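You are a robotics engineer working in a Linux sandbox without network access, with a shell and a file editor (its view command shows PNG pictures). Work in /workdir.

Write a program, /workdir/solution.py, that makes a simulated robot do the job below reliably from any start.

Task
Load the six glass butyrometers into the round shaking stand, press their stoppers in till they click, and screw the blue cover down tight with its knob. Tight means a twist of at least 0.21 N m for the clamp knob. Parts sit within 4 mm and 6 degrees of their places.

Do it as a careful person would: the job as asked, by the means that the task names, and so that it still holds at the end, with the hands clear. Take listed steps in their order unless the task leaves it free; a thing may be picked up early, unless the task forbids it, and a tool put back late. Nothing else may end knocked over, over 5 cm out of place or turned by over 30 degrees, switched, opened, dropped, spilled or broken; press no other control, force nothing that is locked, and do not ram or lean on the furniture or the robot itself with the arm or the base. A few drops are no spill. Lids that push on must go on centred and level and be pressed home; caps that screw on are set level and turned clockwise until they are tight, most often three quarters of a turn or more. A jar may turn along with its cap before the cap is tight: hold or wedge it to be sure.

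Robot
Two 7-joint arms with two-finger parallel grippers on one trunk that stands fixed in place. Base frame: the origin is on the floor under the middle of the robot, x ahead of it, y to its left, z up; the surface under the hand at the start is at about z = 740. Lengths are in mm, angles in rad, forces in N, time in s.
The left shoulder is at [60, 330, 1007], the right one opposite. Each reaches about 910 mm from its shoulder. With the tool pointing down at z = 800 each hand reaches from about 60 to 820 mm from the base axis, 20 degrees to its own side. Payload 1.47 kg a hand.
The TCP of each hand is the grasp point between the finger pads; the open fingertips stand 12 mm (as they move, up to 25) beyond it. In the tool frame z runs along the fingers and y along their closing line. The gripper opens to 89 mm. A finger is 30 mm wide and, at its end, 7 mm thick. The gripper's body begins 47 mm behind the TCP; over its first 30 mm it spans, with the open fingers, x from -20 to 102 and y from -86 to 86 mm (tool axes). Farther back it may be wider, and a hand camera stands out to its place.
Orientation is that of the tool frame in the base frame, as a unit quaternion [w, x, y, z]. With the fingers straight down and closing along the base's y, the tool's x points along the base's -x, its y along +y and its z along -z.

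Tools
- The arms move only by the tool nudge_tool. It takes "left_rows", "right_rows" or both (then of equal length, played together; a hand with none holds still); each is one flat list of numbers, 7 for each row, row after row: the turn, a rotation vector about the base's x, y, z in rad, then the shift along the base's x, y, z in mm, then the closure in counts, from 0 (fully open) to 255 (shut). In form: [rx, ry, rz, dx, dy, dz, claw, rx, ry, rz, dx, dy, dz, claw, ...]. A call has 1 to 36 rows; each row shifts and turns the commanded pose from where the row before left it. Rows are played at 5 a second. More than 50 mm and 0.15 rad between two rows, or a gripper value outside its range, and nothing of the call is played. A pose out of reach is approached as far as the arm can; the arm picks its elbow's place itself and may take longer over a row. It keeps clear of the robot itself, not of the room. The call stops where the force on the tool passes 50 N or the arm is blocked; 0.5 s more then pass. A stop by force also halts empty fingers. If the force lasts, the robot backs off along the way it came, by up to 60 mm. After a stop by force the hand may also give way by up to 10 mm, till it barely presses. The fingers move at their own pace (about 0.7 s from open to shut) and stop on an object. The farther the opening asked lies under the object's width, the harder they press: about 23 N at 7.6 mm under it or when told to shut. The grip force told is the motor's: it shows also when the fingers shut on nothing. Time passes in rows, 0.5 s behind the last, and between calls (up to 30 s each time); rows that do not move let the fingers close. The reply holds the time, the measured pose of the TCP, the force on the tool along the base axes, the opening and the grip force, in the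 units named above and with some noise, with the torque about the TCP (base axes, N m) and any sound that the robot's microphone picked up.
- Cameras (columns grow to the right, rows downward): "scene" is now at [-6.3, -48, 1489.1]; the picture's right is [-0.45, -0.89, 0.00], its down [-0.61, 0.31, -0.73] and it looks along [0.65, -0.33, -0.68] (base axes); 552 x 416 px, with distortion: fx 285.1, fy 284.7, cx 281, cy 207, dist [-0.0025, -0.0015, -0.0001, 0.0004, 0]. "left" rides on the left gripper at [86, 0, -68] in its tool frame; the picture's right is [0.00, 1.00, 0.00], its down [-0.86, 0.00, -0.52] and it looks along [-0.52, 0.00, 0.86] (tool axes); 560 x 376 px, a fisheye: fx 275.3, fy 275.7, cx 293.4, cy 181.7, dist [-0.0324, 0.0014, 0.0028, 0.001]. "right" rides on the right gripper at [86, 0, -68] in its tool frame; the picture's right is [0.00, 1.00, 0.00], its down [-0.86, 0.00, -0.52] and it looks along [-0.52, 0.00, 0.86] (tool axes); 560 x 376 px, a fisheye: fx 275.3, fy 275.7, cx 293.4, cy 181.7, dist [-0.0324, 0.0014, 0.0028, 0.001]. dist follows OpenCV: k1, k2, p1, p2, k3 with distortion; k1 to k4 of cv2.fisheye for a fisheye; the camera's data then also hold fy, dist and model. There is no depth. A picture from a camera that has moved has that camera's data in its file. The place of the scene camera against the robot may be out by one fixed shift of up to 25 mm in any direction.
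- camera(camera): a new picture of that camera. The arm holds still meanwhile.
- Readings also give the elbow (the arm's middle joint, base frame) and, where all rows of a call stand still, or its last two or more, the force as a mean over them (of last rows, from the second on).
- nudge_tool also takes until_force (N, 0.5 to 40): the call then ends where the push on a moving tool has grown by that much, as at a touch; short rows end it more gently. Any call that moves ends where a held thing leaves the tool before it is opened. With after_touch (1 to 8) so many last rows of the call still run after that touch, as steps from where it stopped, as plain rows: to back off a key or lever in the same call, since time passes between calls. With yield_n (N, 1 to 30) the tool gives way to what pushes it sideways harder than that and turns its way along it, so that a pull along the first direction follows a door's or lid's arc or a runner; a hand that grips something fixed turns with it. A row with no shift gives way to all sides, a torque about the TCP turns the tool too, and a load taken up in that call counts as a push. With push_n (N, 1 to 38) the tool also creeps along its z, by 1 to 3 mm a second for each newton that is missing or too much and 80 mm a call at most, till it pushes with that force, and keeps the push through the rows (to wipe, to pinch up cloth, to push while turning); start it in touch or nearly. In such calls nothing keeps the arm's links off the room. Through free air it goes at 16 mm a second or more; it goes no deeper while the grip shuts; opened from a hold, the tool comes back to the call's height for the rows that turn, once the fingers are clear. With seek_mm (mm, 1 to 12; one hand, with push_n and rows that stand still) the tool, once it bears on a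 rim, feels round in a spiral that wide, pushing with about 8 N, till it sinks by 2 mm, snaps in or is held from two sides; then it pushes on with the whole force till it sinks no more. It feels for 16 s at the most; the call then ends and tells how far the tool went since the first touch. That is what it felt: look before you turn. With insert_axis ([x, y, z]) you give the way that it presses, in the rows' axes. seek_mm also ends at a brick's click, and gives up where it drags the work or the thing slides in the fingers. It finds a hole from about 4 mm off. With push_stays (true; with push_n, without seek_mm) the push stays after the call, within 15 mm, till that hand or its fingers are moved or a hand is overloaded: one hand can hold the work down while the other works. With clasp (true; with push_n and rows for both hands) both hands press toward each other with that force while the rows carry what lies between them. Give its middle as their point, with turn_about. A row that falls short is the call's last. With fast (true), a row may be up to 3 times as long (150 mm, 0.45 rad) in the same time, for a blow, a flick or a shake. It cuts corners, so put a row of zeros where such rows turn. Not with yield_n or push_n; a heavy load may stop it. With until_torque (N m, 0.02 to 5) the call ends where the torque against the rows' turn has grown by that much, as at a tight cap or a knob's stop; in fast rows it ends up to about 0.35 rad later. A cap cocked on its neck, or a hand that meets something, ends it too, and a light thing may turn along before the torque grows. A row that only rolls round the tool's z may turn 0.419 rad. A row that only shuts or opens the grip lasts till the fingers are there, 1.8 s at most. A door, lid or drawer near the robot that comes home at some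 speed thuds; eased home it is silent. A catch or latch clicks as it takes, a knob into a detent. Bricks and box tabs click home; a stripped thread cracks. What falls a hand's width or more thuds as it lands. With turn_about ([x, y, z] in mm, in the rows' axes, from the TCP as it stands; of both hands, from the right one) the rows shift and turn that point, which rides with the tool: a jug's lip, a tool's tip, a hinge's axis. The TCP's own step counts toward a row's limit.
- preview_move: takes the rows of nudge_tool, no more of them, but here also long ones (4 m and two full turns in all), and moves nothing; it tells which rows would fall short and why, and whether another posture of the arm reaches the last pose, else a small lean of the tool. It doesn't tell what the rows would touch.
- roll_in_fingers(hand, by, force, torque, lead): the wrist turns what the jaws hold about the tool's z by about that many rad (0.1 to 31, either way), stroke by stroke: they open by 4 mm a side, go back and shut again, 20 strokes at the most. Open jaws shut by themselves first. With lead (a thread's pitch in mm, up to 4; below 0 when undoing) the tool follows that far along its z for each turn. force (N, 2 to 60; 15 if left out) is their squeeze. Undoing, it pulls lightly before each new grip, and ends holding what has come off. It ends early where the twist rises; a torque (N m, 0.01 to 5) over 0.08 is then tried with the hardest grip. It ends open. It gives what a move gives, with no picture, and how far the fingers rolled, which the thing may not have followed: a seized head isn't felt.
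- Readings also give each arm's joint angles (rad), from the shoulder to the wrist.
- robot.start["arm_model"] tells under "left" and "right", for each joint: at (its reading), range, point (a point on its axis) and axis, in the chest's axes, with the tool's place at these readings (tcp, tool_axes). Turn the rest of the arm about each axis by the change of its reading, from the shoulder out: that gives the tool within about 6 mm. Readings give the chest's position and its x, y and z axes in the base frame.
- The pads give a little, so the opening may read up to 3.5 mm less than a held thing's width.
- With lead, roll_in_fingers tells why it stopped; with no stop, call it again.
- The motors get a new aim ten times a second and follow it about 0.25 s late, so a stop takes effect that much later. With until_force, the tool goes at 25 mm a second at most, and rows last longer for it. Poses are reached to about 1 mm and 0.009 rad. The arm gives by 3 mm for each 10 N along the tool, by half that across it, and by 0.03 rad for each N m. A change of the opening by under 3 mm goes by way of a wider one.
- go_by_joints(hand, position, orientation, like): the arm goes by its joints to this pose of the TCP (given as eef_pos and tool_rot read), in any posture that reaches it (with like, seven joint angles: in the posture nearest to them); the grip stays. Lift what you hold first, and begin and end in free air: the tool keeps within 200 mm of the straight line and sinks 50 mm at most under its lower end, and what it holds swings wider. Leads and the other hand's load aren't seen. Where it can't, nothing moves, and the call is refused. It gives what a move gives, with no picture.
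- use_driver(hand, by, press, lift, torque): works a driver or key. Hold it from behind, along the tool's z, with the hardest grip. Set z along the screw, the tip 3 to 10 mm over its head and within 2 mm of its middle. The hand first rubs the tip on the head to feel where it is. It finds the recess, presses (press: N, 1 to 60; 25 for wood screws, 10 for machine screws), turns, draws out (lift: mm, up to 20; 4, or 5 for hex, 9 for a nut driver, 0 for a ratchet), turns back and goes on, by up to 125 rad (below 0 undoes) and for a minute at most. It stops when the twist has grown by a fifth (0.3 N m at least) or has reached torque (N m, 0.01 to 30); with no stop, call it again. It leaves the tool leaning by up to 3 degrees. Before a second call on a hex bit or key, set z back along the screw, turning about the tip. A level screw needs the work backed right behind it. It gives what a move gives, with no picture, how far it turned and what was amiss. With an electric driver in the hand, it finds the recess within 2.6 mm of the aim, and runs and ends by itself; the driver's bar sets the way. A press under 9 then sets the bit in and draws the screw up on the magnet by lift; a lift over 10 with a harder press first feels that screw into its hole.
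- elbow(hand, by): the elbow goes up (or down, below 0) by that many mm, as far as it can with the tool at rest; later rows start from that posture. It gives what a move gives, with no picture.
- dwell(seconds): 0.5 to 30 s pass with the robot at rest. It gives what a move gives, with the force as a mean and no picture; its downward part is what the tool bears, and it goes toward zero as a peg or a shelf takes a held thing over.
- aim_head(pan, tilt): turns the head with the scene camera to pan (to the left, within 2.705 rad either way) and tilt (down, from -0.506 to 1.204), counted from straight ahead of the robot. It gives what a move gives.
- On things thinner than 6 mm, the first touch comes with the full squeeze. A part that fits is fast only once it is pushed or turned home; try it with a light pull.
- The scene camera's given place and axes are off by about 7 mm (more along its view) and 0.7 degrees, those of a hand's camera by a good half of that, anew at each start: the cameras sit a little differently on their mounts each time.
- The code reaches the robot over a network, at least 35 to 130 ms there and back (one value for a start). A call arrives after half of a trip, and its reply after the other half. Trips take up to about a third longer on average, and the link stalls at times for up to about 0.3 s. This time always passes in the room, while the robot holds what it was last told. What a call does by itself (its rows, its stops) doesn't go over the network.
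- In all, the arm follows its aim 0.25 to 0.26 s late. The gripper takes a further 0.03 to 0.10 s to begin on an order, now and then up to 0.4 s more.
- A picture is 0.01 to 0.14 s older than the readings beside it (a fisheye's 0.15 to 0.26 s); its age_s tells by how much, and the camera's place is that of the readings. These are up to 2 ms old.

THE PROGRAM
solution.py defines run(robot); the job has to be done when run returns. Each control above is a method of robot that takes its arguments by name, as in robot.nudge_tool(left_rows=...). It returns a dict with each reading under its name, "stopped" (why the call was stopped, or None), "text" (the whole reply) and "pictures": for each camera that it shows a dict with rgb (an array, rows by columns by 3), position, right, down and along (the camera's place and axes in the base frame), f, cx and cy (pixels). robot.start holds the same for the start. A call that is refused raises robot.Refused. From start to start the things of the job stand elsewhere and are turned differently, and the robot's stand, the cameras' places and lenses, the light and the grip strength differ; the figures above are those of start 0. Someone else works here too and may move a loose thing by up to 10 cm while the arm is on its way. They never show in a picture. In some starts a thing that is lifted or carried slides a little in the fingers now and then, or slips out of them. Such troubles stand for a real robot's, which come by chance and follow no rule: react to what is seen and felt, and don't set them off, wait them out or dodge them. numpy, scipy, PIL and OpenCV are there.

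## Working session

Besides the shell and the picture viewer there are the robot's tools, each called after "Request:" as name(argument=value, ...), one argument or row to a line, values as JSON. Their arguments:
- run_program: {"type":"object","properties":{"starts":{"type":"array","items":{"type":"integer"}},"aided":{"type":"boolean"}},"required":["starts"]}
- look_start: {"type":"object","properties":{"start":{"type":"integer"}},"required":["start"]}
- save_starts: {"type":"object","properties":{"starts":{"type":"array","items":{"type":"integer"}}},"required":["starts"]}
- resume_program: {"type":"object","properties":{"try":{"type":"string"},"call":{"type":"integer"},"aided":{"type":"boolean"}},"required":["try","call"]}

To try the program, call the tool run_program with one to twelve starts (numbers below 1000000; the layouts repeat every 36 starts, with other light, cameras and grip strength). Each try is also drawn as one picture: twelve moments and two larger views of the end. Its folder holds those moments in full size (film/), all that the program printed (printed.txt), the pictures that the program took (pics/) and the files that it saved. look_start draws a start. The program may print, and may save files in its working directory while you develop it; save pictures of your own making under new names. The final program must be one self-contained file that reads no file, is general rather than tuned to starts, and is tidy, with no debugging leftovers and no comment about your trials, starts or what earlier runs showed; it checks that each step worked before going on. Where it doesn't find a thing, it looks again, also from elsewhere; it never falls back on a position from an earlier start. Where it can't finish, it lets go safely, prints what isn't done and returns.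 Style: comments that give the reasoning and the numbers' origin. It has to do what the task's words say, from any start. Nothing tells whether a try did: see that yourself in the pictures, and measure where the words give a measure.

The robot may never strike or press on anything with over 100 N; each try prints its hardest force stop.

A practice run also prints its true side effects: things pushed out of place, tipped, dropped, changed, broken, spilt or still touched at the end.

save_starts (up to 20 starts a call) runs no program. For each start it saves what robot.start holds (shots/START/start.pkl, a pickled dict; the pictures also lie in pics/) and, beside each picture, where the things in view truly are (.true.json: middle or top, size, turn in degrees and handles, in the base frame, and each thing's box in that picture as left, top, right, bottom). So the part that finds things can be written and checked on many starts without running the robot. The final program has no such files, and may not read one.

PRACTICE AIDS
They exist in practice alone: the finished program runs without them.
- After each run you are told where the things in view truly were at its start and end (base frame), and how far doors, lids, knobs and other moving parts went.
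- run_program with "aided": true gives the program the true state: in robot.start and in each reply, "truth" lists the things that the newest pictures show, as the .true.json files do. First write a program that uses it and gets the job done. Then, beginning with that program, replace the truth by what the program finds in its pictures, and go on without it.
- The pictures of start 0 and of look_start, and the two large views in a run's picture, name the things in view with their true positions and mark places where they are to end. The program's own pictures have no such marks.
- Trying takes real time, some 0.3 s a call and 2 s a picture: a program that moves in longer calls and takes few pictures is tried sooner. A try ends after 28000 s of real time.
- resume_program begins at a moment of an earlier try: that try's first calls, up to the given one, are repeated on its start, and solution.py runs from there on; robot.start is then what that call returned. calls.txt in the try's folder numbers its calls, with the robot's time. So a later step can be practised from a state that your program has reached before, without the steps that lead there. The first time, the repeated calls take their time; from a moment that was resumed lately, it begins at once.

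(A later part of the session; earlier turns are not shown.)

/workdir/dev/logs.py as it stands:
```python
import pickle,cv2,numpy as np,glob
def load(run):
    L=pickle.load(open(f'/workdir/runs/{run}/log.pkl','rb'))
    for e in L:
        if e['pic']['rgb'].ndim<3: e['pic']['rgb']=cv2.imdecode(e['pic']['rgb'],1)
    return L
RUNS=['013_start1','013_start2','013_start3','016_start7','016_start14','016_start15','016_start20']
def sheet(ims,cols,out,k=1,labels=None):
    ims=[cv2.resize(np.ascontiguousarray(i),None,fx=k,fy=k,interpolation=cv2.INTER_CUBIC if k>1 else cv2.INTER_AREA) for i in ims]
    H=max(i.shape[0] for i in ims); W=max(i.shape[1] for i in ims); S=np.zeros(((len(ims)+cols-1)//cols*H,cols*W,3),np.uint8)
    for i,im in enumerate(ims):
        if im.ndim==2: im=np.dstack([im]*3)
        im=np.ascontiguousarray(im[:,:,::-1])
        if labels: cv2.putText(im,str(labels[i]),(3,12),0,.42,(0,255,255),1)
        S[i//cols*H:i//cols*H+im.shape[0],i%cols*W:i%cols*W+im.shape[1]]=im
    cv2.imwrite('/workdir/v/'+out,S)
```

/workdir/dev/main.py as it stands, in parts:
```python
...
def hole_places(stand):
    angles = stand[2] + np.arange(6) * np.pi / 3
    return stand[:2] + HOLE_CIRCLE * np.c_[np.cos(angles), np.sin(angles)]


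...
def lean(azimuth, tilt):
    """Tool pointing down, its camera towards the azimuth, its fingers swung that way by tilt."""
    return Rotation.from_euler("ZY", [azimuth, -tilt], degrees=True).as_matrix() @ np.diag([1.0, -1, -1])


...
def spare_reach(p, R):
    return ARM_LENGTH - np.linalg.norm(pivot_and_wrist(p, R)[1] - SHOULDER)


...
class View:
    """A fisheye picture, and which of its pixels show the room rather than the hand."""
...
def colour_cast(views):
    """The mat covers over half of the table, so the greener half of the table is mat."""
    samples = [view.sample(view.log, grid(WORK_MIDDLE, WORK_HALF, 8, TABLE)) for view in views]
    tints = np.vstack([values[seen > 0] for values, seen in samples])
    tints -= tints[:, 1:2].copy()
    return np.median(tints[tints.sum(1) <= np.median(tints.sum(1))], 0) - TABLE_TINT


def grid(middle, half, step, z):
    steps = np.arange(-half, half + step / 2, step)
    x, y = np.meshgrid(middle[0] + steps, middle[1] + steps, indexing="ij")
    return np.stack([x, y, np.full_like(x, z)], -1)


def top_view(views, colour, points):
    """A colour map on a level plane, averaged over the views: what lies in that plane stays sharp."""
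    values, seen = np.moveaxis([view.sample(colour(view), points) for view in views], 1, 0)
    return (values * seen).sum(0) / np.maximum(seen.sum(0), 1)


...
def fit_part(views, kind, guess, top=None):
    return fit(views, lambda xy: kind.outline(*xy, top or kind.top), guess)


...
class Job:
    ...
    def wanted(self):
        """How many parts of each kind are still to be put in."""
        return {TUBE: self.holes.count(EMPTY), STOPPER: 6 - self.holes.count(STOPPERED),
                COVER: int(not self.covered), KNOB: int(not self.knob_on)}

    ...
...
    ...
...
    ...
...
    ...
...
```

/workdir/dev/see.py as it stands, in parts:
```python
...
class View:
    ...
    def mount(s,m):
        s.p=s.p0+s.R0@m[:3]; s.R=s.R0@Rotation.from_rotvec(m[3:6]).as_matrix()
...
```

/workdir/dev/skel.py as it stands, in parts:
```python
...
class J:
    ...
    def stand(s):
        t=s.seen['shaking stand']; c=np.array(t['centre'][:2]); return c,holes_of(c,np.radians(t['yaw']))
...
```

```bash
        helper.go(np.array([520.0, 260, 1100]), lean(60, 0))
        helper.go(SHOW_PLACE + [0, 140, -120], lean(90, -120))
        self.hand.travel(np.array([400.0, -430, 1120]), lean(-90, 0))

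    def stand_model(self, stand):
        return stand_outline(stand, self.holes)

    def find_stand(self, views):
        turn = 0.0 if self.stand is None else self.stand[2]
        if self.covered:    # the cover hides the stand, but is centred on it
            fits = [fit_part(views, COVER, xy, COVER_HOME)
                    for xy in search_cover(views, WORK_MIDDLE, WORK_HALF, COVER_HOME)[:3]]
            fits = [found._replace(values=np.append(found.values, turn)) for found in fits]
        elif self.calibrated:
            fits = [fit(views, self.stand_model, guess)
                    for guess in search_stand(views, WORK_MIDDLE, WORK_HALF, self.holes, turn)[:5]]
        else:               # the views still disagree, so each must confirm it by itself
            fits = []
            for guess in search_stand(views, WORK_MIDDLE, WORK_HALF, self.holes, turn)[:2]:
                single = [self.stand_in(view, guess) for view in views]
                fits.append(sorted(single, key=lambda found: found.support)[-2])
        best = max(fits, key=lambda found: found.support, default=None)
        return best.values if best and best.support > STILL_THERE else None

    def stand_in(self, view, near):
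        """The stand's pose as one view has it."""
        guesses = search_stand([view], near, 110, self.holes, near[2])
        return fit([view], self.stand_model, guesses[0] if guesses else near)

    def calibrate(self, views):
        """Fit the camera's mount, which is off by several mm, so that all views agree."""
        hand, camera = self.hand, self.hand.camera
        camera.mount = np.zeros(6)
        views = views + [hand.look_at(np.array([*self.stand[:2], PLATE]), *look) for look in CALIBRATION]

        def holes_in(view, stand):
            return view.project(np.c_[hole_places(stand), np.full(6, PLATE)])

        singles = [(view, self.stand_in(view, self.stand)) for view in views]
        sightings = [(view, holes_in(view, found.values)) for view, found in singles if found.support > STILL_THERE]

        def misses(values):
            camera.mount = values[3:].copy()
            usual = camera.mount / [4, 4, 4, 0.007, 0.007, 0.007]     # the stated size of its errors
            return np.concatenate([(holes_in(view, values) - seen).ravel() for view, seen in sightings] + [usual])

        rough = least_squares(misses, [*self.stand, *camera.mount], loss="cauchy", f_scale=2, x_scale="jac").x
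        misses(rough)
        self.stand = fit(views, self.stand_model, rough, (3, 2, 1.5), camera).values[:3]

        # The other parts lie at other distances and angles, which tells a shift from a turn.
        parts = [(kind, xy) for kind, places in self.find_parts(views).items() for xy in places]

        def scene(values):
            places = values[3:-6].reshape(-1, 2)
            return np.vstack([self.stand_model(values)] + [k.outline(*xy, k.top) for (k, _), xy in zip(parts, places)])

        guess = np.concatenate([self.stand, *[xy for _, xy in parts], camera.mount])
        self.stand = fit(views, scene, guess, (2, 1.5), camera).values[:3]
        checks = [fit([view], self.stand_model, self.stand, (1.5,)) for view in views]
        if sum(c.support > SURE and np.linalg.norm((c.values - self.stand)[:2]) < 1.5 for c in checks) < len(views) - 2:
            raise Trouble("the views of the stand don't agree")
        for view in views:
            view.mask_hand()
        self.grip_middle[1] = finger_middle(views)
        self.calibrated = True
        return views

    def find_parts(self, views):
        loose = {}
        for kind, count in self.wanted().items():
            guesses = kind.search(views, WORK_MIDDLE, WORK_HALF) if count else []
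            guesses = [xy for xy in guesses if np.linalg.norm(xy - self.stand[:2]) > 75]   # not those in the stand
            loose[kind] = places = []
            for found in sorted((fit_part(views, kind, xy) for xy in guesses[:count + 5]), key=lambda f: -f.support):
                new = all(np.linalg.norm(found.values - xy) > 15 for xy in places)
                if found.support > SURE and new and len(places) < count:
                    places.append(found.values)
        return loose

    def map_table(self, views):
        """Note where the table is bare, and where racks and trays are: they stay when their parts leave."""
        points = grid(WORK_MIDDLE, WORK_HALF, 4, TABLE)
        clearance = 4 * distance_transform_edt(top_view(views, green, points) > 0.75)
        self.bare = points[::4, ::4, :2][clearance[::4, ::4] > 35]    # the knob's radius and as much again
        holders = ([rod(xy, 26, TABLE, TABLE + 134) for xy in self.loose[TUBE]]
                   + [rod(xy, 24, TABLE + 9, TABLE + 9) for xy in self.loose[STOPPER]])
        self.fixtures = np.vstack(holders + ([] if self.fixtures is None else [self.fixtures]))

    def follow_stand(self, view):
        """Update the stand's pose from a close view."""
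        if self.covered:
            found = fit_part([view], COVER, self.stand[:2], COVER_HOME)
        else:
            found = fit([view], self.stand_model, self.stand)
        if found.support < STILL_THERE or np.linalg.norm(found.values[:2] - self.stand[:2]) > 5:
            raise Trouble("the stand is not where it was")
        self.stand[:len(found.values)] = found.values

    def check_stand(self, view):
        """Notice from a passing view, if it shows enough of it, that the stand was moved."""
        found = fit([view], self.stand_model, self.stand)
        if found.seen > 100 and (found.support < 0.3 or np.linalg.norm(found.values[:2] - self.stand[:2]) > 6):
            raise Trouble("the stand is not where it was")

    def nearest_loose(self, kind):
        if not self.loose[kind]:
            raise Trouble("no %s is to be seen" % kind.name)
        return min(self.loose[kind], key=lambda xy: np.linalg.norm(xy - self.stand[:2]))

    def spot(self, xy, tip, rise):
        """A Spot with all known obstacles, except those on its own axis."""
        balls = [self.fixtures, rod(self.stand, 8, PLATE, POST_TOP), rod(self.stand, 4, POST_TOP, STUD_TOP),
                 hoop(self.stand, 68, PLATE - 3, 5), hoop(self.stand, 68, TABLE + 3, 7)]
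        balls += [rod(place, 11, PLATE, STOPPER_HOME if held == STOPPERED else TUBE_TOP)
                  for place, held in zip(hole_places(self.stand), self.holes) if held != EMPTY]
        balls += [rod(place, 11, PLATE, TUBE_TOP) for place in self.loose[TUBE]]
        balls += [rod(place, 16, TABLE + 8, TABLE + COVER_HEIGHT) for place in self.loose[COVER] + self.loose[KNOB]]
        balls += [hoop(place, 64, TABLE + 1, 8) for place in self.loose[COVER] if np.linalg.norm(place - xy) > 10]
        if self.covered:
            balls.append(hoop(self.stand, 68, COVER_HOME - 22, 8))
        balls = np.vstack(balls)
        return Spot(xy, tip, rise, balls[np.linalg.norm(balls[:, :2] - xy, axis=1) > 10])

    # ------------------------------------------------------------ handling

    def pick(self, kind, xy, R):
        """Look at the part from just above, grip it and lift it a little."""
        hand = self.hand

        def grasp():
            return grasp_point(xy, kind.top - kind.depth, R) - R @ self.grip_middle

        hand.aim_opening(kind.width + 16)
        hand.travel(grasp() + [0, 0, 45], R)
        view = hand.look()
        fits = [fit_part([view], kind, guess) for guess in [xy, *kind.search([view], xy, 100)[:3]]]
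        fits = [found for found in fits if np.linalg.norm(found.values - xy) < 10]
        best = max(fits, key=lambda found: found.support, default=None)
        if best is None or best.support < STILL_THERE:
            raise Trouble("the %s is not where it was" % kind.name)
        others = [place for place in self.loose[kind] if np.linalg.norm(place - xy) > 10]
        xy = best.values
        hand.settle(grasp() + [0, 0, 22], tolerance=1.0)    # the fingertips are still over its top
        if hand.sink(22, 5, 6):
            raise Trouble("the fingers met something beside the %s" % kind.name)
        hand.settle(grasp(), tolerance=0.8)
        hand.set_opening(0)
        offset = hand.R.T @ (np.array([*xy, kind.top]) - hand.p)
        offset[1] = self.grip_middle[1]                     # the fingers have centred it
        self.load = Load(kind, offset, xy, R)
        self.loose[kind] = others
        self.check_grip()
        hand.rise(25, step=10)
        self.check_grip()

    def holding(self):
        return self.load is not None and abs(self.hand.opening - self.load.kind.width) < 5

    def check_grip(self):
        if not self.holding():
            raise Trouble("the %s is not in the fingers" % self.load.kind.name)

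    def load_top(self):
        return self.hand.p + self.hand.R @ self.load.offset

    def carry(self, xy, top, R, height=CRUISE):
        self.hand.travel(np.array([*xy[:2], top]) - R @ self.load.offset, R, height)
        self.check_grip()

    def carry_tube(self, xy, R):
        """A tube hangs lower than the tops of the others and the post, so it must go round them."""
        hand, offset = self.hand, self.load.offset
        start = self.load_top()[:2]
        standing = self.loose[TUBE] + [p for p, held in zip(hole_places(self.stand), self.holes) if held != EMPTY]
        posts = np.array([[*self.stand[:2], 8]] + [[*place, 12] for place in standing])
        halfway = Rotation.from_matrix([hand.R, R]).mean().as_matrix()

        def tcp(place, orientation):
            return np.array([*place, TUBE_CARRY]) - orientation @ offset

        via = detour(start, xy, posts, lambda place: spare_reach(tcp(place, halfway), halfway) > 8)
        hand.go(tcp(via, halfway), halfway, step=25)
        hand.go(tcp(xy, R), R, step=25)
        self.check_grip()

    def measure_load(self, view):
        """Follow a slide in the fingers.  The cover's wide rim tells its whole place; of the
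        small parts too little shows for more than the height, the way they slide."""
        outline, top = self.load.kind.outline, self.load_top()
        if self.load.kind is COVER:
            found = fit([view], lambda point: outline(*point), top, (12, 6, 3, 1.5))
        else:
            found = fit([view], lambda z: outline(*top[:2], *z), top[2:], (12, 6, 3, 1.5))
        if found.support > STILL_THERE:
            top[-len(found.values):] = found.values
            self.load = self.load._replace(offset=self.hand.R.T @ (top - self.hand.p))
        return found.support > STILL_THERE

    def align(self, xy, top):
        self.hand.settle(np.array([*xy[:2], top]), self.load.offset)

    def lower(self, top, step, force):
        """Lower the load until its top is at this height or it bears; returns whether it bears."""
        touched = self.hand.sink(max(self.load_top()[2] - top, step), step, force)
        self.check_grip()
        return touched

    def lower_tube(self, xy):
        """Into a hole, stopping to centre it anew before its wide body and its tip arrive."""
        self.align(xy, TUBE_CARRY)
        if not self.lower(TUBE_TOP + 38, 5, 5):
            self.align(xy, TUBE_TOP + 38)
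            if not self.lower(TUBE_TOP + 8, 3, 5):
                self.lower(TUBE_TOP - 6, 1, 4)
        return self.load_top()[2] - TUBE_TOP

    def release(self, clear_by=40):
        self.hand.set_opening(self.load.kind.width + 14)
        self.load = None
        self.hand.rise(clear_by)

    def set_down(self, xy, R):
        """Stand the load on the table, or in its tray or rack, and let go."""
        kind = self.load.kind
        if kind is TUBE:
            if np.linalg.norm(self.load_top()[:2] - xy) > 8:
                self.hand.rise(TUBE_CARRY - self.load_top()[2])
                self.carry_tube(xy, R)
            if self.lower_tube(xy) > 60:      # not yet deep enough for the rack to hold it
                raise Trouble("the butyrometer doesn't go back into its rack")
        else:
            self.hand.rise(20)                # straight off the stud, if it is on it
            self.carry(xy, kind.top + 20, R, CRUISE + 20 * (kind is COVER))
            self.align(xy, kind.top + 16)
            self.lower(kind.top - 6, 1.5, 3)
        self.release()
        self.loose[kind].append(xy)

    def free_hand(self):
        """After trouble: put back what the hand holds, and get clear."""
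        hand = self.hand
        for _ in range(2):
            try:
                if self.holding():
                    self.set_down(self.load.origin, self.load.orientation)
            except (Trouble, self.robot.Refused) as trouble:
                print("Trouble while putting back:", trouble)
        if self.holding():                    # the last resort: let go on whatever lies below
            hand.sink(self.load_top()[2] - TABLE, 5, 3)
        self.load = None
        hand.aim_opening(hand.opening + 14 if hand.claw == 255 else hand.opening)
        hand.play(hand.rows([0, 0, 0]) * 2 + hand.rows([0, 0, np.clip(CRUISE - hand.p[2], 0, 30)], step=15))

    def withdraw(self):
        """Up and back towards the shoulder, clear of everything."""
        hand = self.hand
        try:
            hand.travel(within_reach([*(0.7 * hand.p + 0.3 * SHOULDER)[:2], CRUISE + 60], hand.R), hand.R)
        except (Trouble, self.robot.Refused) as trouble:
            print("Trouble while withdrawing:", trouble)

    # ------------------------------------------------------------ the steps

    def load_tube(self):
        """Nearest tube into the farthest hole, so that neither is in the way of those that follow."""
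        hand, tube = self.hand, self.nearest_loose(TUBE)
        places, racks = hole_places(self.stand), np.mean(self.loose[TUBE], 0)
        hole = max((i for i in range(6) if self.holes[i] == EMPTY), key=lambda i: np.linalg.norm(places[i] - racks))
        spots = [self.spot(xy, TUBE_TOP - TUBE.depth, TUBE_CARRY - TUBE_TOP) for xy in (tube, places[hole])]
        at_rack, at_stand = choose_leans(spots, TUBE.width + 14, TUBE.tilts)
        self.pick(TUBE, tube, at_rack)
        hand.rise(TUBE_CARRY - self.load_top()[2])
        self.check_stand(hand.look())
        self.check_grip()
        self.carry_tube(places[hole], at_stand)
        self.follow_stand(hand.look())
        # It must come to bear at its proper depth, give or take a slide in the fingers.
        if not -4 < self.lower_tube(hole_places(self.stand)[hole]) < 8:
            raise Trouble("the butyrometer doesn't go down into the stand")
        self.holes[hole] = LOADED
        self.release()

    def fit_stopper(self):
        hand, stopper = self.hand, self.nearest_loose(STOPPER)
        places = hole_places(self.stand)
        hole = max((i for i in range(6) if self.holes[i] == LOADED), key=lambda i: np.linalg.norm(places[i] - SHOULDER[:2]))
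        spots = [self.spot(stopper, STOPPER.top - STOPPER.depth, 45),
                 self.spot(places[hole], STOPPER_HOME - STOPPER.depth, 75)]
        at_tray, at_stand = choose_leans(spots, STOPPER.width + 14, STOPPER.tilts)
        self.pick(STOPPER, stopper, at_tray)
        self.carry(places[hole], STUD_TOP + STOPPER_LENGTH + 9, at_stand)
        view = hand.look()
        self.follow_stand(view)
        self.measure_load(view)
        neck = hole_places(self.stand)[hole]
        hand.clicked = False
        for gap in (8, 2.5):      # between its plug and the neck
            self.align(neck, TUBE_TOP + STOPPER_LENGTH + gap)
        self.lower(STOPPER_HOME - 10, 2, 8)       # the click takes less than 8 N
        if not hand.clicked:
            hand.seek(4, 12)
        if not hand.clicked and self.load_top()[2] > STOPPER_HOME + 8:
            raise Trouble("the stopper doesn't find the neck")
        # Once it is in the neck it stays there: pulling at it would lift the tube.
        self.holes[hole] = STOPPERED
        if not hand.clicked:
            self.unclicked.add(hole)
        self.release()

    def press_stopper(self):
        """Press a stopper that hasn't clicked with the tip of the shut fingers."""
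        hand, hole = self.hand, min(self.unclicked)
        xy = hole_places(self.stand)[hole]
        R, = choose_leans([self.spot(xy, STOPPER_HOME, 45)], 0, STOPPER.tilts)
        tip = self.grip_middle + [-0.7 * FINGER_HALF_WIDTH, 0, FINGERTIP]     # near their lowest edge
        hand.aim_opening(0)
        hand.travel(np.array([*xy, STOPPER_HOME + 25]) - R @ tip, R)
        hand.clicked = False
        hand.sink(35, 2, 22)
        hand.rise(35)
        # Without a click even under 22 N, it must have been home already; its height tells.
        if not hand.clicked and self.stopper_heights()[hole] > STOPPER_HOME + 1.5:
            raise Trouble("a stopper doesn't click in")
        self.unclicked.discard(hole)

    def stopper_heights(self):
        """Look at the stand from two sides, update its pose and measure the top of each stopper."""
        self.hand.aim_opening(FULL_OPENING)
        views = [self.hand.look_at(np.array([*self.stand[:2], STOPPER_HOME]), *look)
                 for look in ((20, 45, 220), (-50, 10, 220))]
        found = fit(views, self.stand_model, self.stand)
        if found.support < STILL_THERE:
            raise Trouble("the stand is not where it was")
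        self.stand = found.values
        fits = [fit(views, lambda point: stopper_outline(*point), [*xy, STOPPER_HOME], (8, 4, 2, 1.5))
                for xy in hole_places(self.stand)]
        return np.array([f.values[2] if f.support > STILL_THERE else np.inf for f in fits])

    def fit_cover(self):
        """The pockets under the cover must meet the stoppers, so its turn is read from below."""
        hand = self.hand
        proud = np.flatnonzero(self.stopper_heights() > STOPPER_HOME + 2.5)
        if len(proud):
            self.unclicked.update(proud)
            raise Trouble("not all stoppers are home")
        cover = self.nearest_loose(COVER)
        R, = choose_leans([self.spot(cover, COVER.top - COVER.depth, 250)], COVER.width + 14, COVER.tilts)
        self.pick(COVER, cover, R)
        facing = Rotation.from_rotvec([0, 0, -np.arctan2(R[1, 0], R[0, 0])]).as_matrix() @ R     # azimuth 0
        self.carry(SHOW_PLACE, SHOW_PLACE[2], facing, CRUISE + 20)
        view = hand.look()
        self.measure_load(view)
        pockets = hand.R.T @ self.level(pocket_turn(self.helper.look(), self.load_top() - [0, 0, COVER_HEIGHT]))
        self.check_stand(view)

        def matched(extra=0.0):
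            """The tool's orientation that has a pocket over each stopper, at an azimuth of -45 to 15 degrees."""
            x, y, _ = facing @ pockets
            turn = (self.stand[2] - np.arctan2(y, x) + np.pi / 4) % (np.pi / 3) - np.pi / 4
            return Rotation.from_rotvec([0, 0, turn + extra]).as_matrix() @ facing

        self.carry(self.stand, STUD_TOP + COVER_HEIGHT + 20, matched())
        if not self.measure_load(hand.look()):
            raise Trouble("the cover can't be made out in the fingers")
        self.thread_on(STUD_TOP + COVER_HEIGHT, COVER_HOME + 8, COVER_HOME - 7)
        # The pockets have 1 mm of play, or about 1 degree; try to either side if it rests on the stoppers.
        for extra in np.radians([1.5, -1.5, 3, -3, 4.5, -4.5, np.nan]):
            self.measure_load(hand.look())
            if self.load_top()[2] < COVER_HOME + 2.5:
                break
            if np.isnan(extra):
                raise Trouble("the cover doesn't settle on the stoppers")
            hand.go(np.array([*self.stand[:2], COVER_HOME + 10]) - matched(extra) @ self.load.offset, matched(extra))
            self.lower(COVER_HOME - 7, 1, 8)
        self.covered = True
        self.release()
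        if abs(self.height_of(COVER, COVER_HOME) - COVER_HOME) > 3:
            raise Trouble("the cover doesn't lie as it should")

    @staticmethod
    def level(angle):
        return np.array([np.cos(angle), np.sin(angle), 0])

    def thread_on(self, meets, enough, aim):
        """Lower the load over the stud, which it meets at one height of its top, until that is under enough."""
        self.align(self.stand, meets + 3)
        for attempt in range(4):
            # 7 N passes the chamfers; the stand isn't fixed, so it takes no more at a time.
            self.lower(aim, 1.5, 7)
            if self.load_top()[2] < enough:
                return
            if self.load_top()[2] > meets - 6 and attempt < 2:
                self.hand.seek(3, 9)
        raise Trouble("the %s doesn't go over the stud" % self.load.kind.name)

    def height_of(self, kind, top):
        """The height of a part's top on the stand's axis, from where the hand is."""
        found = fit([self.hand.look()], lambda point: kind.outline(*point), [*self.stand[:2], top], (10, 5, 2.5, 1.5))
        if found.support < STILL_THERE or np.linalg.norm(found.values[:2] - self.stand[:2]) > 5:
            raise Trouble("the %s is not to be seen on the stand" % kind.name)
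        return found.values[2]

    def set_knob(self):
        """Turning needs the tool upright on the knob.  Out of upright reach, it is fetched nearer first."""
        hand, knob = self.hand, self.nearest_loose(KNOB)
        tip, opening = KNOB.top - KNOB.depth, KNOB.width + 16

        def upright_ease(xy):
            spot = self.spot(xy, tip, 50)
            return max(ease(spot, opening, lean(azimuth, 0)) for azimuth in (-60, -20, 20))

        if upright_ease(knob) < 0.5:
            nearby = sorted((xy for xy in self.bare if spare_reach(np.array([*xy, tip + 75]), lean(0, 0)) > 25),
                            key=lambda xy: np.linalg.norm(xy - knob))
            place = next((xy for xy in nearby if upright_ease(xy) > 1), None)
            if place is None:
                raise Trouble("there is no free place to take the knob upright")
            fetch, put = choose_leans([self.spot(xy, tip, 50) for xy in (knob, place)], opening, KNOB.tilts)
            self.pick(KNOB, knob, fetch)
            self.set_down(place, put)
            knob = place
        R, = choose_leans([self.spot(knob, tip, 50)], opening, [0])
        self.pick(KNOB, knob, R)
        self.carry(self.stand, STUD_TOP + KNOB_HEIGHT + 8, R, CRUISE - 5)
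        view = hand.look()
        self.follow_stand(view)
        self.measure_load(view)
        self.thread_on(STUD_TOP + KNOB_HEIGHT, KNOB_SET + 2.5, KNOB_SET - 6)
        # The first strokes follow at once, in the grip that holds it level.
        self.knob_on, self.load = True, None
        self.screw_down()

    def tighten_knob(self):
        """Take up the turning again after an interruption."""
        hand, R = self.hand, lean(-20, 0)
        hand.aim_opening(KNOB.width + 16)
        hand.travel(grasp_point(self.stand, KNOB_SET + 6, R), R)
        top = self.height_of(KNOB, (KNOB_SET + KNOB_HOME) / 2)
        hand.settle(grasp_point(self.stand, top - KNOB.depth, R))
        self.screw_down()

    def screw_down(self):
        """Turn clockwise until the twist is reached, and see that the knob is down on the hub by then."""
        hand = self.hand
        wound = hand.last_joint
        # Six turns take it home, and a call makes two to three.
        for _ in range(5):
            reply = hand.read(self.robot.roll_in_fingers(hand="right", by=25, lead=THREAD_PITCH, torque=TWIST))
            if reply["stopped"]:
                break
        hand.set_opening(KNOB.width + 16)
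        hand.rise(25, step=15)
        hand.move(hand.rows([0, 0, 0], hand.R[:, 2] * (wound - hand.last_joint)))
        top = self.height_of(KNOB, KNOB_HOME)
        if "torque asked for" not in reply["text"] or top > KNOB_HOME + 2.5:
            raise Trouble("the knob is not yet tight")
        self.tight = True


def run(robot):
    Job(robot).run()
E
python -c "import sys; sys.path.insert(0,'dev'); import main"; wc dev/main.py; grep -n "roll" runs/0{08,09,10,11,12}*/printed.txt | cut -c1-330 | head -20
```

```text
 1244  7506 59681 dev/main.py
runs/012_start0/printed.txt:43:roll t 560.1 p [ 652.6 -395.6 1008.5] F [-0.4  0.   0.1] T [-0.01  0.    0.02] w 47.2 0.0 fingers rolled: 3.002 | strokes: 2
runs/012_start0/printed.txt:45:roll t 589.7 p [ 655.6 -401.7 1008.3] F [-0.4  0.3 -0.7] T [-0.01  0.01 -0.02] w 47.2 0.0 fingers rolled: 6.301 | strokes: 3
runs/012_start0/printed.txt:47:roll t 627.5 p [ 654.5 -402.9 1007.7] F [ 0.1 -0.2  0.2] T [-0.01 -0.06  0.01] w 46.6 0.0 fingers rolled: 5.603 | strokes: 4 | stopped: the twist at the wrist rose to the torque asked for
runs/012_start0/printed.txt:49:roll t 640.5 p [ 654.4 -402.8 1007.9] F [0.5 0.  0.3] T [ 0.01 -0.04  0.03] w 47.7 0.1 fingers rolled: 0.035 | strokes: 2 | stopped: the twist at the wrist rose to the torque asked for
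runs/012_start0/printed.txt:51:roll t 653.4 p [ 654.3 -402.8 1008. ] F [-0.7  0.5  1. ] T [-0.03 -0.02  0.  ] w 47.7 0.0 fingers rolled: 0.035 | strokes: 2 | stopped: the twist at the wrist rose to the torque asked for
```

```bash
cd /workdir/dev; cat > u1.py <<'E'
from logs import *; from main import *; import time,types
np.set_printoptions(suppress=True,linewidth=220,precision=2)
start=pickle.load(open('../shots/0/start.pkl','rb'))
def tr(L,n,i=1): return np.array([t['centre'][:2] for t in L[i]['truth'] if t['name']==n])
ims=[]
for run in RUNS:
    L=load(run); J=Job(types.SimpleNamespace(start=start)); cam=J.hand.camera; t0=time.time()
    mk=lambda e:View(e['pic'],cam,e['p'],e['R'],e['w'])
    V=[mk(e) for e in L[:3]]; it=iter(L[3:9]); J.hand.look_at=lambda *a:mk(next(it))
    cam.cast=colour_cast(V); J.stand=J.find_stand(V); t1=time.time(); V=J.calibrate(V); t2=time.time(); J.loose=J.find_parts(V); t3=time.time(); J.map_table(V)
    st=[t for t in L[1]['truth'] if t['name']=='shaking stand'][0]
    print(run,'cast',cam.cast,'stand',J.stand[:2]-st['centre'][:2],cam.mount[:3],J.grip_middle[1].round(2),[len(v) for v in J.loose.values()],[len(v) for v in J.find_parts(V[:3]).values()],np.diff([t0,t1,t2,t3]))
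    for k in J.loose:
        g=[xy for xy in k.search(V[:3],WORK_MIDDLE,WORK_HALF)][:J.wanted()[k]+3]
        print('    ',k.name,np.array([fit_part(V[:3],k,xy).support for xy in g]),np.array([fit_part(V,k,xy).support for xy in g]))
    P=grid(WORK_MIDDLE,WORK_HALF,2,TABLE); im=np.dstack([top_view(V,green,P)*150]*3).astype(np.uint8)
    for xy in J.bare:
        cv2.circle(im,tuple(((xy-P[0,0,:2])/2).astype(int)[::-1]),2,(255,0,0) if spare_reach(np.array([*xy,822]),lean(0,0))>25 else (0,0,255),-1)
    ims.append(im[::-1,::-1])
    # replay of later checks
    out={}; H=hole_places(J.stand)
    for e in L[9:]:
        v=mk(e); tag=e['tag']; o=out.setdefault(tag,[])
        near=np.linalg.norm(H-e['p'][:2],axis=1).argmin()
        if tag=='loaded': J.holes[near]=LOADED
        if tag in('held tube','over hole','loaded','over neck','stoppered','held cover high'):
            f=fit([v],J.stand_model,J.stand); o.append('%.2f/%d/%.1f/%.1f'%(f.support,f.seen,np.linalg.norm((f.values-J.stand)[:2]),np.degrees(f.values[2]-J.stand[2])))
        if tag=='over neck': J.holes[near]=STOPPERED
        if tag.startswith('hover'):
            k={'b':TUBE,'r':STOPPER,'s':COVER,'c':KNOB}[tag[6]]; xy=min(J.loose[k],key=lambda q:np.linalg.norm(q-e['p'][:2])); 
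            if np.linalg.norm(xy-e['p'][:2])<40: f=fit_part([v],k,xy); o.append('%.2f/%.1f/%d'%(f.support,np.linalg.norm(f.values-xy),len(k.search([v],xy,100))))
    for k,o in out.items():
        if o: print('      ',k.ljust(22),' '.join(o))
sheet(ims,4,'a.png')
E
python u1.py
```

```text
013_start1 cast [ 0.04  0.   -0.02] stand [0.66 1.25] [ 7.43  1.   -0.41] -0.5 [6, 6, 1, 1] [5, 6, 1, 1] [1.11 4.27 2.18]
     butyrometer [0.83 0.85 0.83 0.87 0.   0.23 0.12 0.11 0.14] [0.84 0.84 0.83 0.89 0.11 0.13 0.12 0.11 0.14]
     stopper [0.68 0.75 0.77 0.87 0.77 0.87 0.2 ] [0.69 0.78 0.78 0.85 0.76 0.66 0.41]
     cover [0.95 0.24] [0.94 0.26]
     knob [1.   0.52 0.4  0.33] [0.99 0.47 0.31 0.29]
       hover butyrometer      0.85/0.2/4 0.75/0.2/3 0.75/0.2/2 0.67/0.3/2 0.58/0.3/3 0.75/0.2/2
       held tube              0.87/99/0.4/-0.1 0.73/161/0.3/0.1 0.81/86/0.2/0.0 0.69/209/0.4/0.0 0.73/233/0.3/-0.1 0.68/28/1.0/-0.2
       over hole              0.70/118/0.2/-0.1 0.49/144/0.3/0.2 0.79/234/0.4/-0.0 0.68/175/0.3/-0.1 0.71/297/0.2/-0.0 0.73/327/0.3/-0.0
       loaded                 0.80/161/0.5/0.1 0.63/174/0.5/0.1 0.70/328/0.4/-0.1 0.70/201/0.4/-0.2 0.65/386/0.3/0.1 0.69/431/0.7/-0.0
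       hover rubber stopper   0.94/1.5/37 1.00/1.5/27 0.94/1.7/31 0.94/1.6/18 1.00/1.5/13 1.00/0.9/5
       over neck              0.68/435/0.3/0.0 0.63/251/0.3/0.1 0.66/422/0.6/-0.0 0.67/251/0.4/0.1 0.72/418/0.7/-0.0 0.64/385/0.6/0.1
       stoppered              0.73/318/0.5/-0.1
       hover stand cover      0.94/1.0/1
013_start2 cast [ 0.04  0.   -0.05] stand [-0.56  1.54] [-2.68  5.69  1.09] -0.45 [6, 6, 1, 1] [6, 6, 1, 1] [1.05 3.98 2.2 ]
     butyrometer [0.92 0.91 0.88 0.8  0.06 0.84 0.86 0.18 0.27] [0.91 0.92 0.88 0.88 0.1  0.89 0.87 0.1  0.17]
     stopper [0.98 0.93 1.   0.95 0.97 0.93 0.33] [0.98 0.93 0.99 0.93 0.98 0.91 0.42]
     cover [0.98 0.36 0.22] [0.97 0.24 0.25]
     knob [1.   0.52 0.28 0.32] [1.   0.56 0.28 0.28]
       hover butyrometer      0.80/0.2/3 0.55/0.7/3 0.72/0.4/7 0.89/0.2/4 0.83/0.2/1 0.68/0.3/6
       held tube              0.89/122/0.5/0.1 0.78/152/0.3/-0.1 0.82/183/0.4/-0.2 1.00/24/0.2/-0.1 0.77/86/0.3/-0.1 0.74/272/0.4/-0.2
       over hole              0.71/107/0.4/0.0 0.90/202/0.2/-0.2 0.74/148/0.3/-0.2 0.83/268/0.3/-0.4 0.81/293/0.5/-0.4 0.70/321/0.2/-0.2
       loaded                 0.78/144/0.6/-0.3 0.81/278/0.2/-0.1 0.79/171/0.5/-0.3 0.66/380/0.3/-0.2 0.67/399/0.3/-0.3 0.66/433/0.2/-0.1
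       hover rubber stopper   1.00/1.0/40 1.00/0.7/26 1.00/1.0/34 1.00/0.9/17 1.00/0.9/15 0.94/0.7/6
       over neck              0.67/259/0.1/-0.1 0.64/417/0.4/-0.4 0.56/214/0.4/-0.3 0.56/434/0.4/-0.5 0.59/408/0.5/-0.4 0.63/393/0.3/0.1
       stoppered              0.73/310/0.3/-0.1
       hover stand cover      0.98/1.0/1
013_start3 cast [-0.02  0.    0.  ] stand [-0.15 -1.01] [  3.97  -0.97 -10.42] 1.05 [6, 6, 1, 1] [5, 6, 1, 1] [1.1  4.09 2.26]
     butyrometer [0.91 0.91 0.87 0.15 0.11 0.83 0.16 0.05 0.14] [0.92 0.92 0.9  0.13 0.12 0.88 0.11 0.1  0.14]
     stopper [0.94 0.93 1.   0.88 1.   1.   0.4 ] [0.92 0.9  0.98 0.91 0.96 0.98 0.46]
     cover [0.96 0.32 0.25] [0.94 0.3  0.2 ]
     knob [1.   0.52 0.33 0.4 ] [1.   0.49 0.33 0.33]
       hover butyrometer      0.62/0.7/6 0.73/0.2/2 0.95/0.3/4 0.84/0.6/3 0.88/0.2/4 0.71/0.3/1
       held tube              0.87/125/0.3/-0.0 0.83/161/0.3/0.1 0.92/61/0.3/0.0 0.76/38/0.3/0.1 0.78/116/0.4/0.1 0.72/112/0.4/-0.4
       over hole              0.92/156/0.1/0.1 0.80/123/0.2/0.2 0.87/234/0.2/0.1 0.78/250/0.2/-0.2 0.77/289/0.1/0.0 0.74/317/0.2/-0.3
       loaded                 0.81/201/0.4/0.2 0.77/141/0.1/-0.1 0.76/320/0.1/-0.1 0.69/327/0.2/-0.1 0.64/395/0.4/-0.2 0.66/382/0.3/0.2
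       hover rubber stopper   0.97/0.7/37 0.97/0.2/26 0.97/0.8/32 1.00/0.2/19 1.00/0.7/11 1.00/0.3/7
       over neck              0.70/278/0.2/0.2 0.68/235/0.2/-0.0 0.64/420/0.3/-0.4 0.66/232/0.3/-0.1 0.72/404/0.1/-0.3 0.70/365/0.1/-0.2
       stoppered              0.79/314/0.3/-0.2
       hover stand cover      0.94/0.5/1
016_start7 cast [-0.  0.  0.] stand [-0.3   1.24] [ 4.19  1.19 -3.39] -0.9 [6, 6, 1, 1] [6, 6, 1, 1] [1.1  3.96 2.22]
     butyrometer [0.92 0.12 0.89 0.89 0.81 0.79 0.86 0.3  0.22] [0.92 0.11 0.89 0.91 0.88 0.86 0.89 0.14 0.18]
     stopper [0.98 1.   0.98 0.97 0.92 0.95 0.4 ] [0.95 0.9  0.94 0.95 0.9  0.96 0.45]
     cover [0.99 0.25 0.35] [0.99 0.19 0.24]
     knob [0.98 0.48 0.   0.  ] [0.99 0.49 0.12 0.14]
       hover butyrometer      0.92/0.5/2 0.65/0.2/2 0.75/0.1/3 0.92/0.2/2 0.87/0.3/1 0.64/0.3/2
       held tube              0.91/127/0.2/0.0 0.82/146/0.2/-0.1 0.85/198/0.1/0.0 0.82/84/0.1/-0.2 0.91/87/0.2/-0.1 0.74/272/0.4/0.0
       over hole              0.69/114/0.2/-0.0 0.87/205/0.2/-0.0 0.75/147/0.3/0.0 0.73/269/0.3/0.0 0.82/294/0.1/-0.1 0.70/312/0.5/0.0
       loaded                 0.80/152/0.3/0.1 0.78/282/0.3/-0.1 0.81/167/0.1/0.1 0.71/366/0.2/-0.1 0.71/406/0.2/0.0 0.65/384/0.3/0.5
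       hover rubber stopper   1.00/1.3/33 1.00/1.1/27 0.97/1.4/29 0.97/1.1/19 1.00/1.4/12 0.97/0.8/5
       over neck              0.72/275/0.1/0.1 0.72/432/0.1/0.1 0.74/243/0.3/0.3 0.72/427/0.6/0.1 0.73/396/0.2/0.1 0.72/381/0.2/0.2
       stoppered              0.75/318/0.2/0.1
       hover stand cover      0.93/0.6/1
       held cover high        0.73/216/0.0/0.1
       hover clamp knob       1.00/0.8/11
016_start14 cast [-0.03  0.    0.02] stand [ 0.29 -0.66] [1.11 1.61 4.55] 1.4 [6, 6, 1, 1] [6, 6, 1, 1] [1.14 4.17 2.33]
     butyrometer [0.89 0.83 0.92 0.83 0.81 0.82 0.11 0.15 0.24] [0.88 0.86 0.9  0.87 0.85 0.85 0.1  0.13 0.12]
     stopper [1.   0.92 0.95 0.95 0.97 0.95 0.42] [0.99 0.88 0.93 0.92 0.97 0.99 0.42]
     cover [0.92 0.36] [0.92 0.24]
     knob [1.   0.48 0.4  0.3 ] [1.   0.52 0.38 0.35]
       hover butyrometer      0.67/0.4/2 0.66/0.0/4 0.58/0.3/3 0.60/0.0/3 0.80/0.3/1 0.87/0.2/3 0.68/0.3/2
       held tube              0.95/111/0.2/-0.0 0.82/164/0.3/0.2 0.84/83/0.2/0.3 0.80/158/0.2/-0.2 0.00/0/0.0/0.0 0.83/24/0.4/0.9
       over hole              0.88/144/0.2/-0.0 0.81/113/0.3/0.2 0.87/225/0.1/0.1 0.78/229/0.2/-0.3 0.75/297/0.3/-0.1 0.73/327/0.3/-0.2
       loaded                 0.79/204/0.4/0.2 0.75/116/0.3/-0.1 0.73/307/0.1/-0.1 0.70/324/0.1/-0.2 0.58/415/0.1/0.0 0.64/440/0.1/-0.2
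       hover rubber stopper   1.00/0.3/40 1.00/0.1/30 0.97/0.5/35 1.00/0.4/20 0.94/0.6/16 0.94/0.2/4
       over neck              0.69/280/0.5/-0.3 0.66/199/0.3/-0.2 0.59/428/0.5/-0.5 0.57/256/0.3/-0.3 0.61/434/0.3/-0.7 0.63/401/0.3/-0.2
       stoppered              0.72/322/0.2/-0.3
       hover stand cover      0.75/1.0/1
       held cover high        0.77/215/1.4/-0.4
       hover clamp knob       0.98/0.5/11
016_start15 cast [-0.08  0.    0.05] stand [ 0.81 -0.02] [ 3.02  5.65 -3.12] -0.0 [6, 6, 1, 1] [6, 6, 1, 1] [1.08 4.12 2.29]
     butyrometer [0.9  0.9  0.84 0.8  0.81 0.81 0.13 0.19 0.21] [0.9  0.89 0.9  0.86 0.87 0.85 0.12 0.13 0.13]
     stopper [0.95 0.92 0.95 0.97 1.   0.8  0.47] [0.92 0.9  0.93 0.94 0.98 0.83 0.46]
     cover [0.97 0.34 0.41] [0.96 0.27 0.29]
     knob [0.53 0.98 0.19 0.24] [0.53 0.99 0.33 0.26]
       hover butyrometer      0.90/0.6/5 0.88/0.4/3 0.75/0.1/2 0.65/0.9/6 0.66/0.8/2 0.80/0.3/1 0.71/0.6/2
       held tube              0.94/53/0.2/0.1 0.78/106/0.2/0.3 0.77/183/0.2/0.2 0.76/200/0.2/0.3 0.72/235/0.2/-0.0 0.77/265/0.3/-0.1
       over hole              0.62/136/0.1/-0.0 0.67/136/0.2/-0.2 0.88/233/0.2/0.2 0.69/181/0.1/0.1 0.71/295/0.2/0.1 0.83/323/0.2/-0.0
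       loaded                 0.82/166/0.5/0.3 0.75/158/0.3/0.5 0.72/321/0.3/0.1 0.69/193/0.4/-0.1 0.63/378/0.3/0.1 0.68/423/0.4/-0.1
       hover rubber stopper   1.00/0.7/37 0.97/0.5/24 1.00/0.6/31 0.97/0.4/20 1.00/0.3/14 0.97/0.1/7
       over neck              0.68/419/0.7/-0.2 0.62/229/0.6/-0.0 0.66/417/0.2/-0.2 0.69/241/0.9/-0.2 0.64/415/0.2/-0.2 0.66/383/0.5/0.2
       stoppered              0.74/316/0.2/0.3
       hover stand cover      0.93/0.4/1
       held cover high        0.68/219/0.5/0.2
       hover clamp knob       0.92/0.6/1
016_start20 cast [-0.06  0.    0.01] stand [ 0.02 -0.03] [-1.68  0.29 -6.64] 0.85 [6, 6, 1, 1] [5, 6, 1, 1] [1.15 4.45 2.29]
     butyrometer [0.83 0.78 0.08 0.17 0.74 0.15 0.13 0.81 0.11] [0.83 0.81 0.08 0.13 0.8  0.11 0.08 0.82 0.1 ]
     stopper [0.87 0.68 0.8  0.83 0.83 0.77 0.48] [0.79 0.64 0.73 0.8  0.75 0.74 0.46]
     cover [0.97 0.32] [0.96 0.27]
     knob [0.98 0.5  0.   0.3 ] [0.99 0.49 0.2  0.27]
       hover butyrometer      0.68/0.1/5 0.82/0.7/3 0.78/0.2/2 0.78/0.3/2 0.80/0.6/3 0.81/0.6/2
       held tube              0.90/99/0.4/-0.0 0.81/161/0.2/0.1 0.89/53/0.3/-0.1 0.94/50/0.2/-0.0 0.00/0/0.0/0.0 0.72/109/0.5/-0.2
       over hole              0.85/143/0.1/-0.1 0.69/111/0.3/-0.2 0.80/233/0.1/0.2 0.80/224/0.5/-0.2 0.72/294/0.3/0.0 0.75/314/0.1/-0.0
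       loaded                 0.84/201/0.2/-0.1 0.78/121/0.2/0.5 0.70/317/0.4/-0.1 0.72/314/0.3/0.2 0.60/404/0.0/-0.0 0.69/383/0.2/0.1
       hover rubber stopper   1.00/1.4/34 1.00/1.0/22 0.81/1.3/26 0.97/1.2/18 0.94/1.4/12 0.88/1.0/5 0.84/0.8/6
       over neck              0.65/255/0.1/0.4 0.65/192/0.2/0.4 0.64/415/0.3/0.0 0.62/237/0.2/0.2 0.62/413/0.3/0.0 0.63/377/0.1/0.2
       stoppered              0.73/315/0.2/0.2
       hover stand cover      0.91/0.4/1
       held cover high        0.61/217/0.3/0.1
       hover clamp knob       1.00/0.9/10
```

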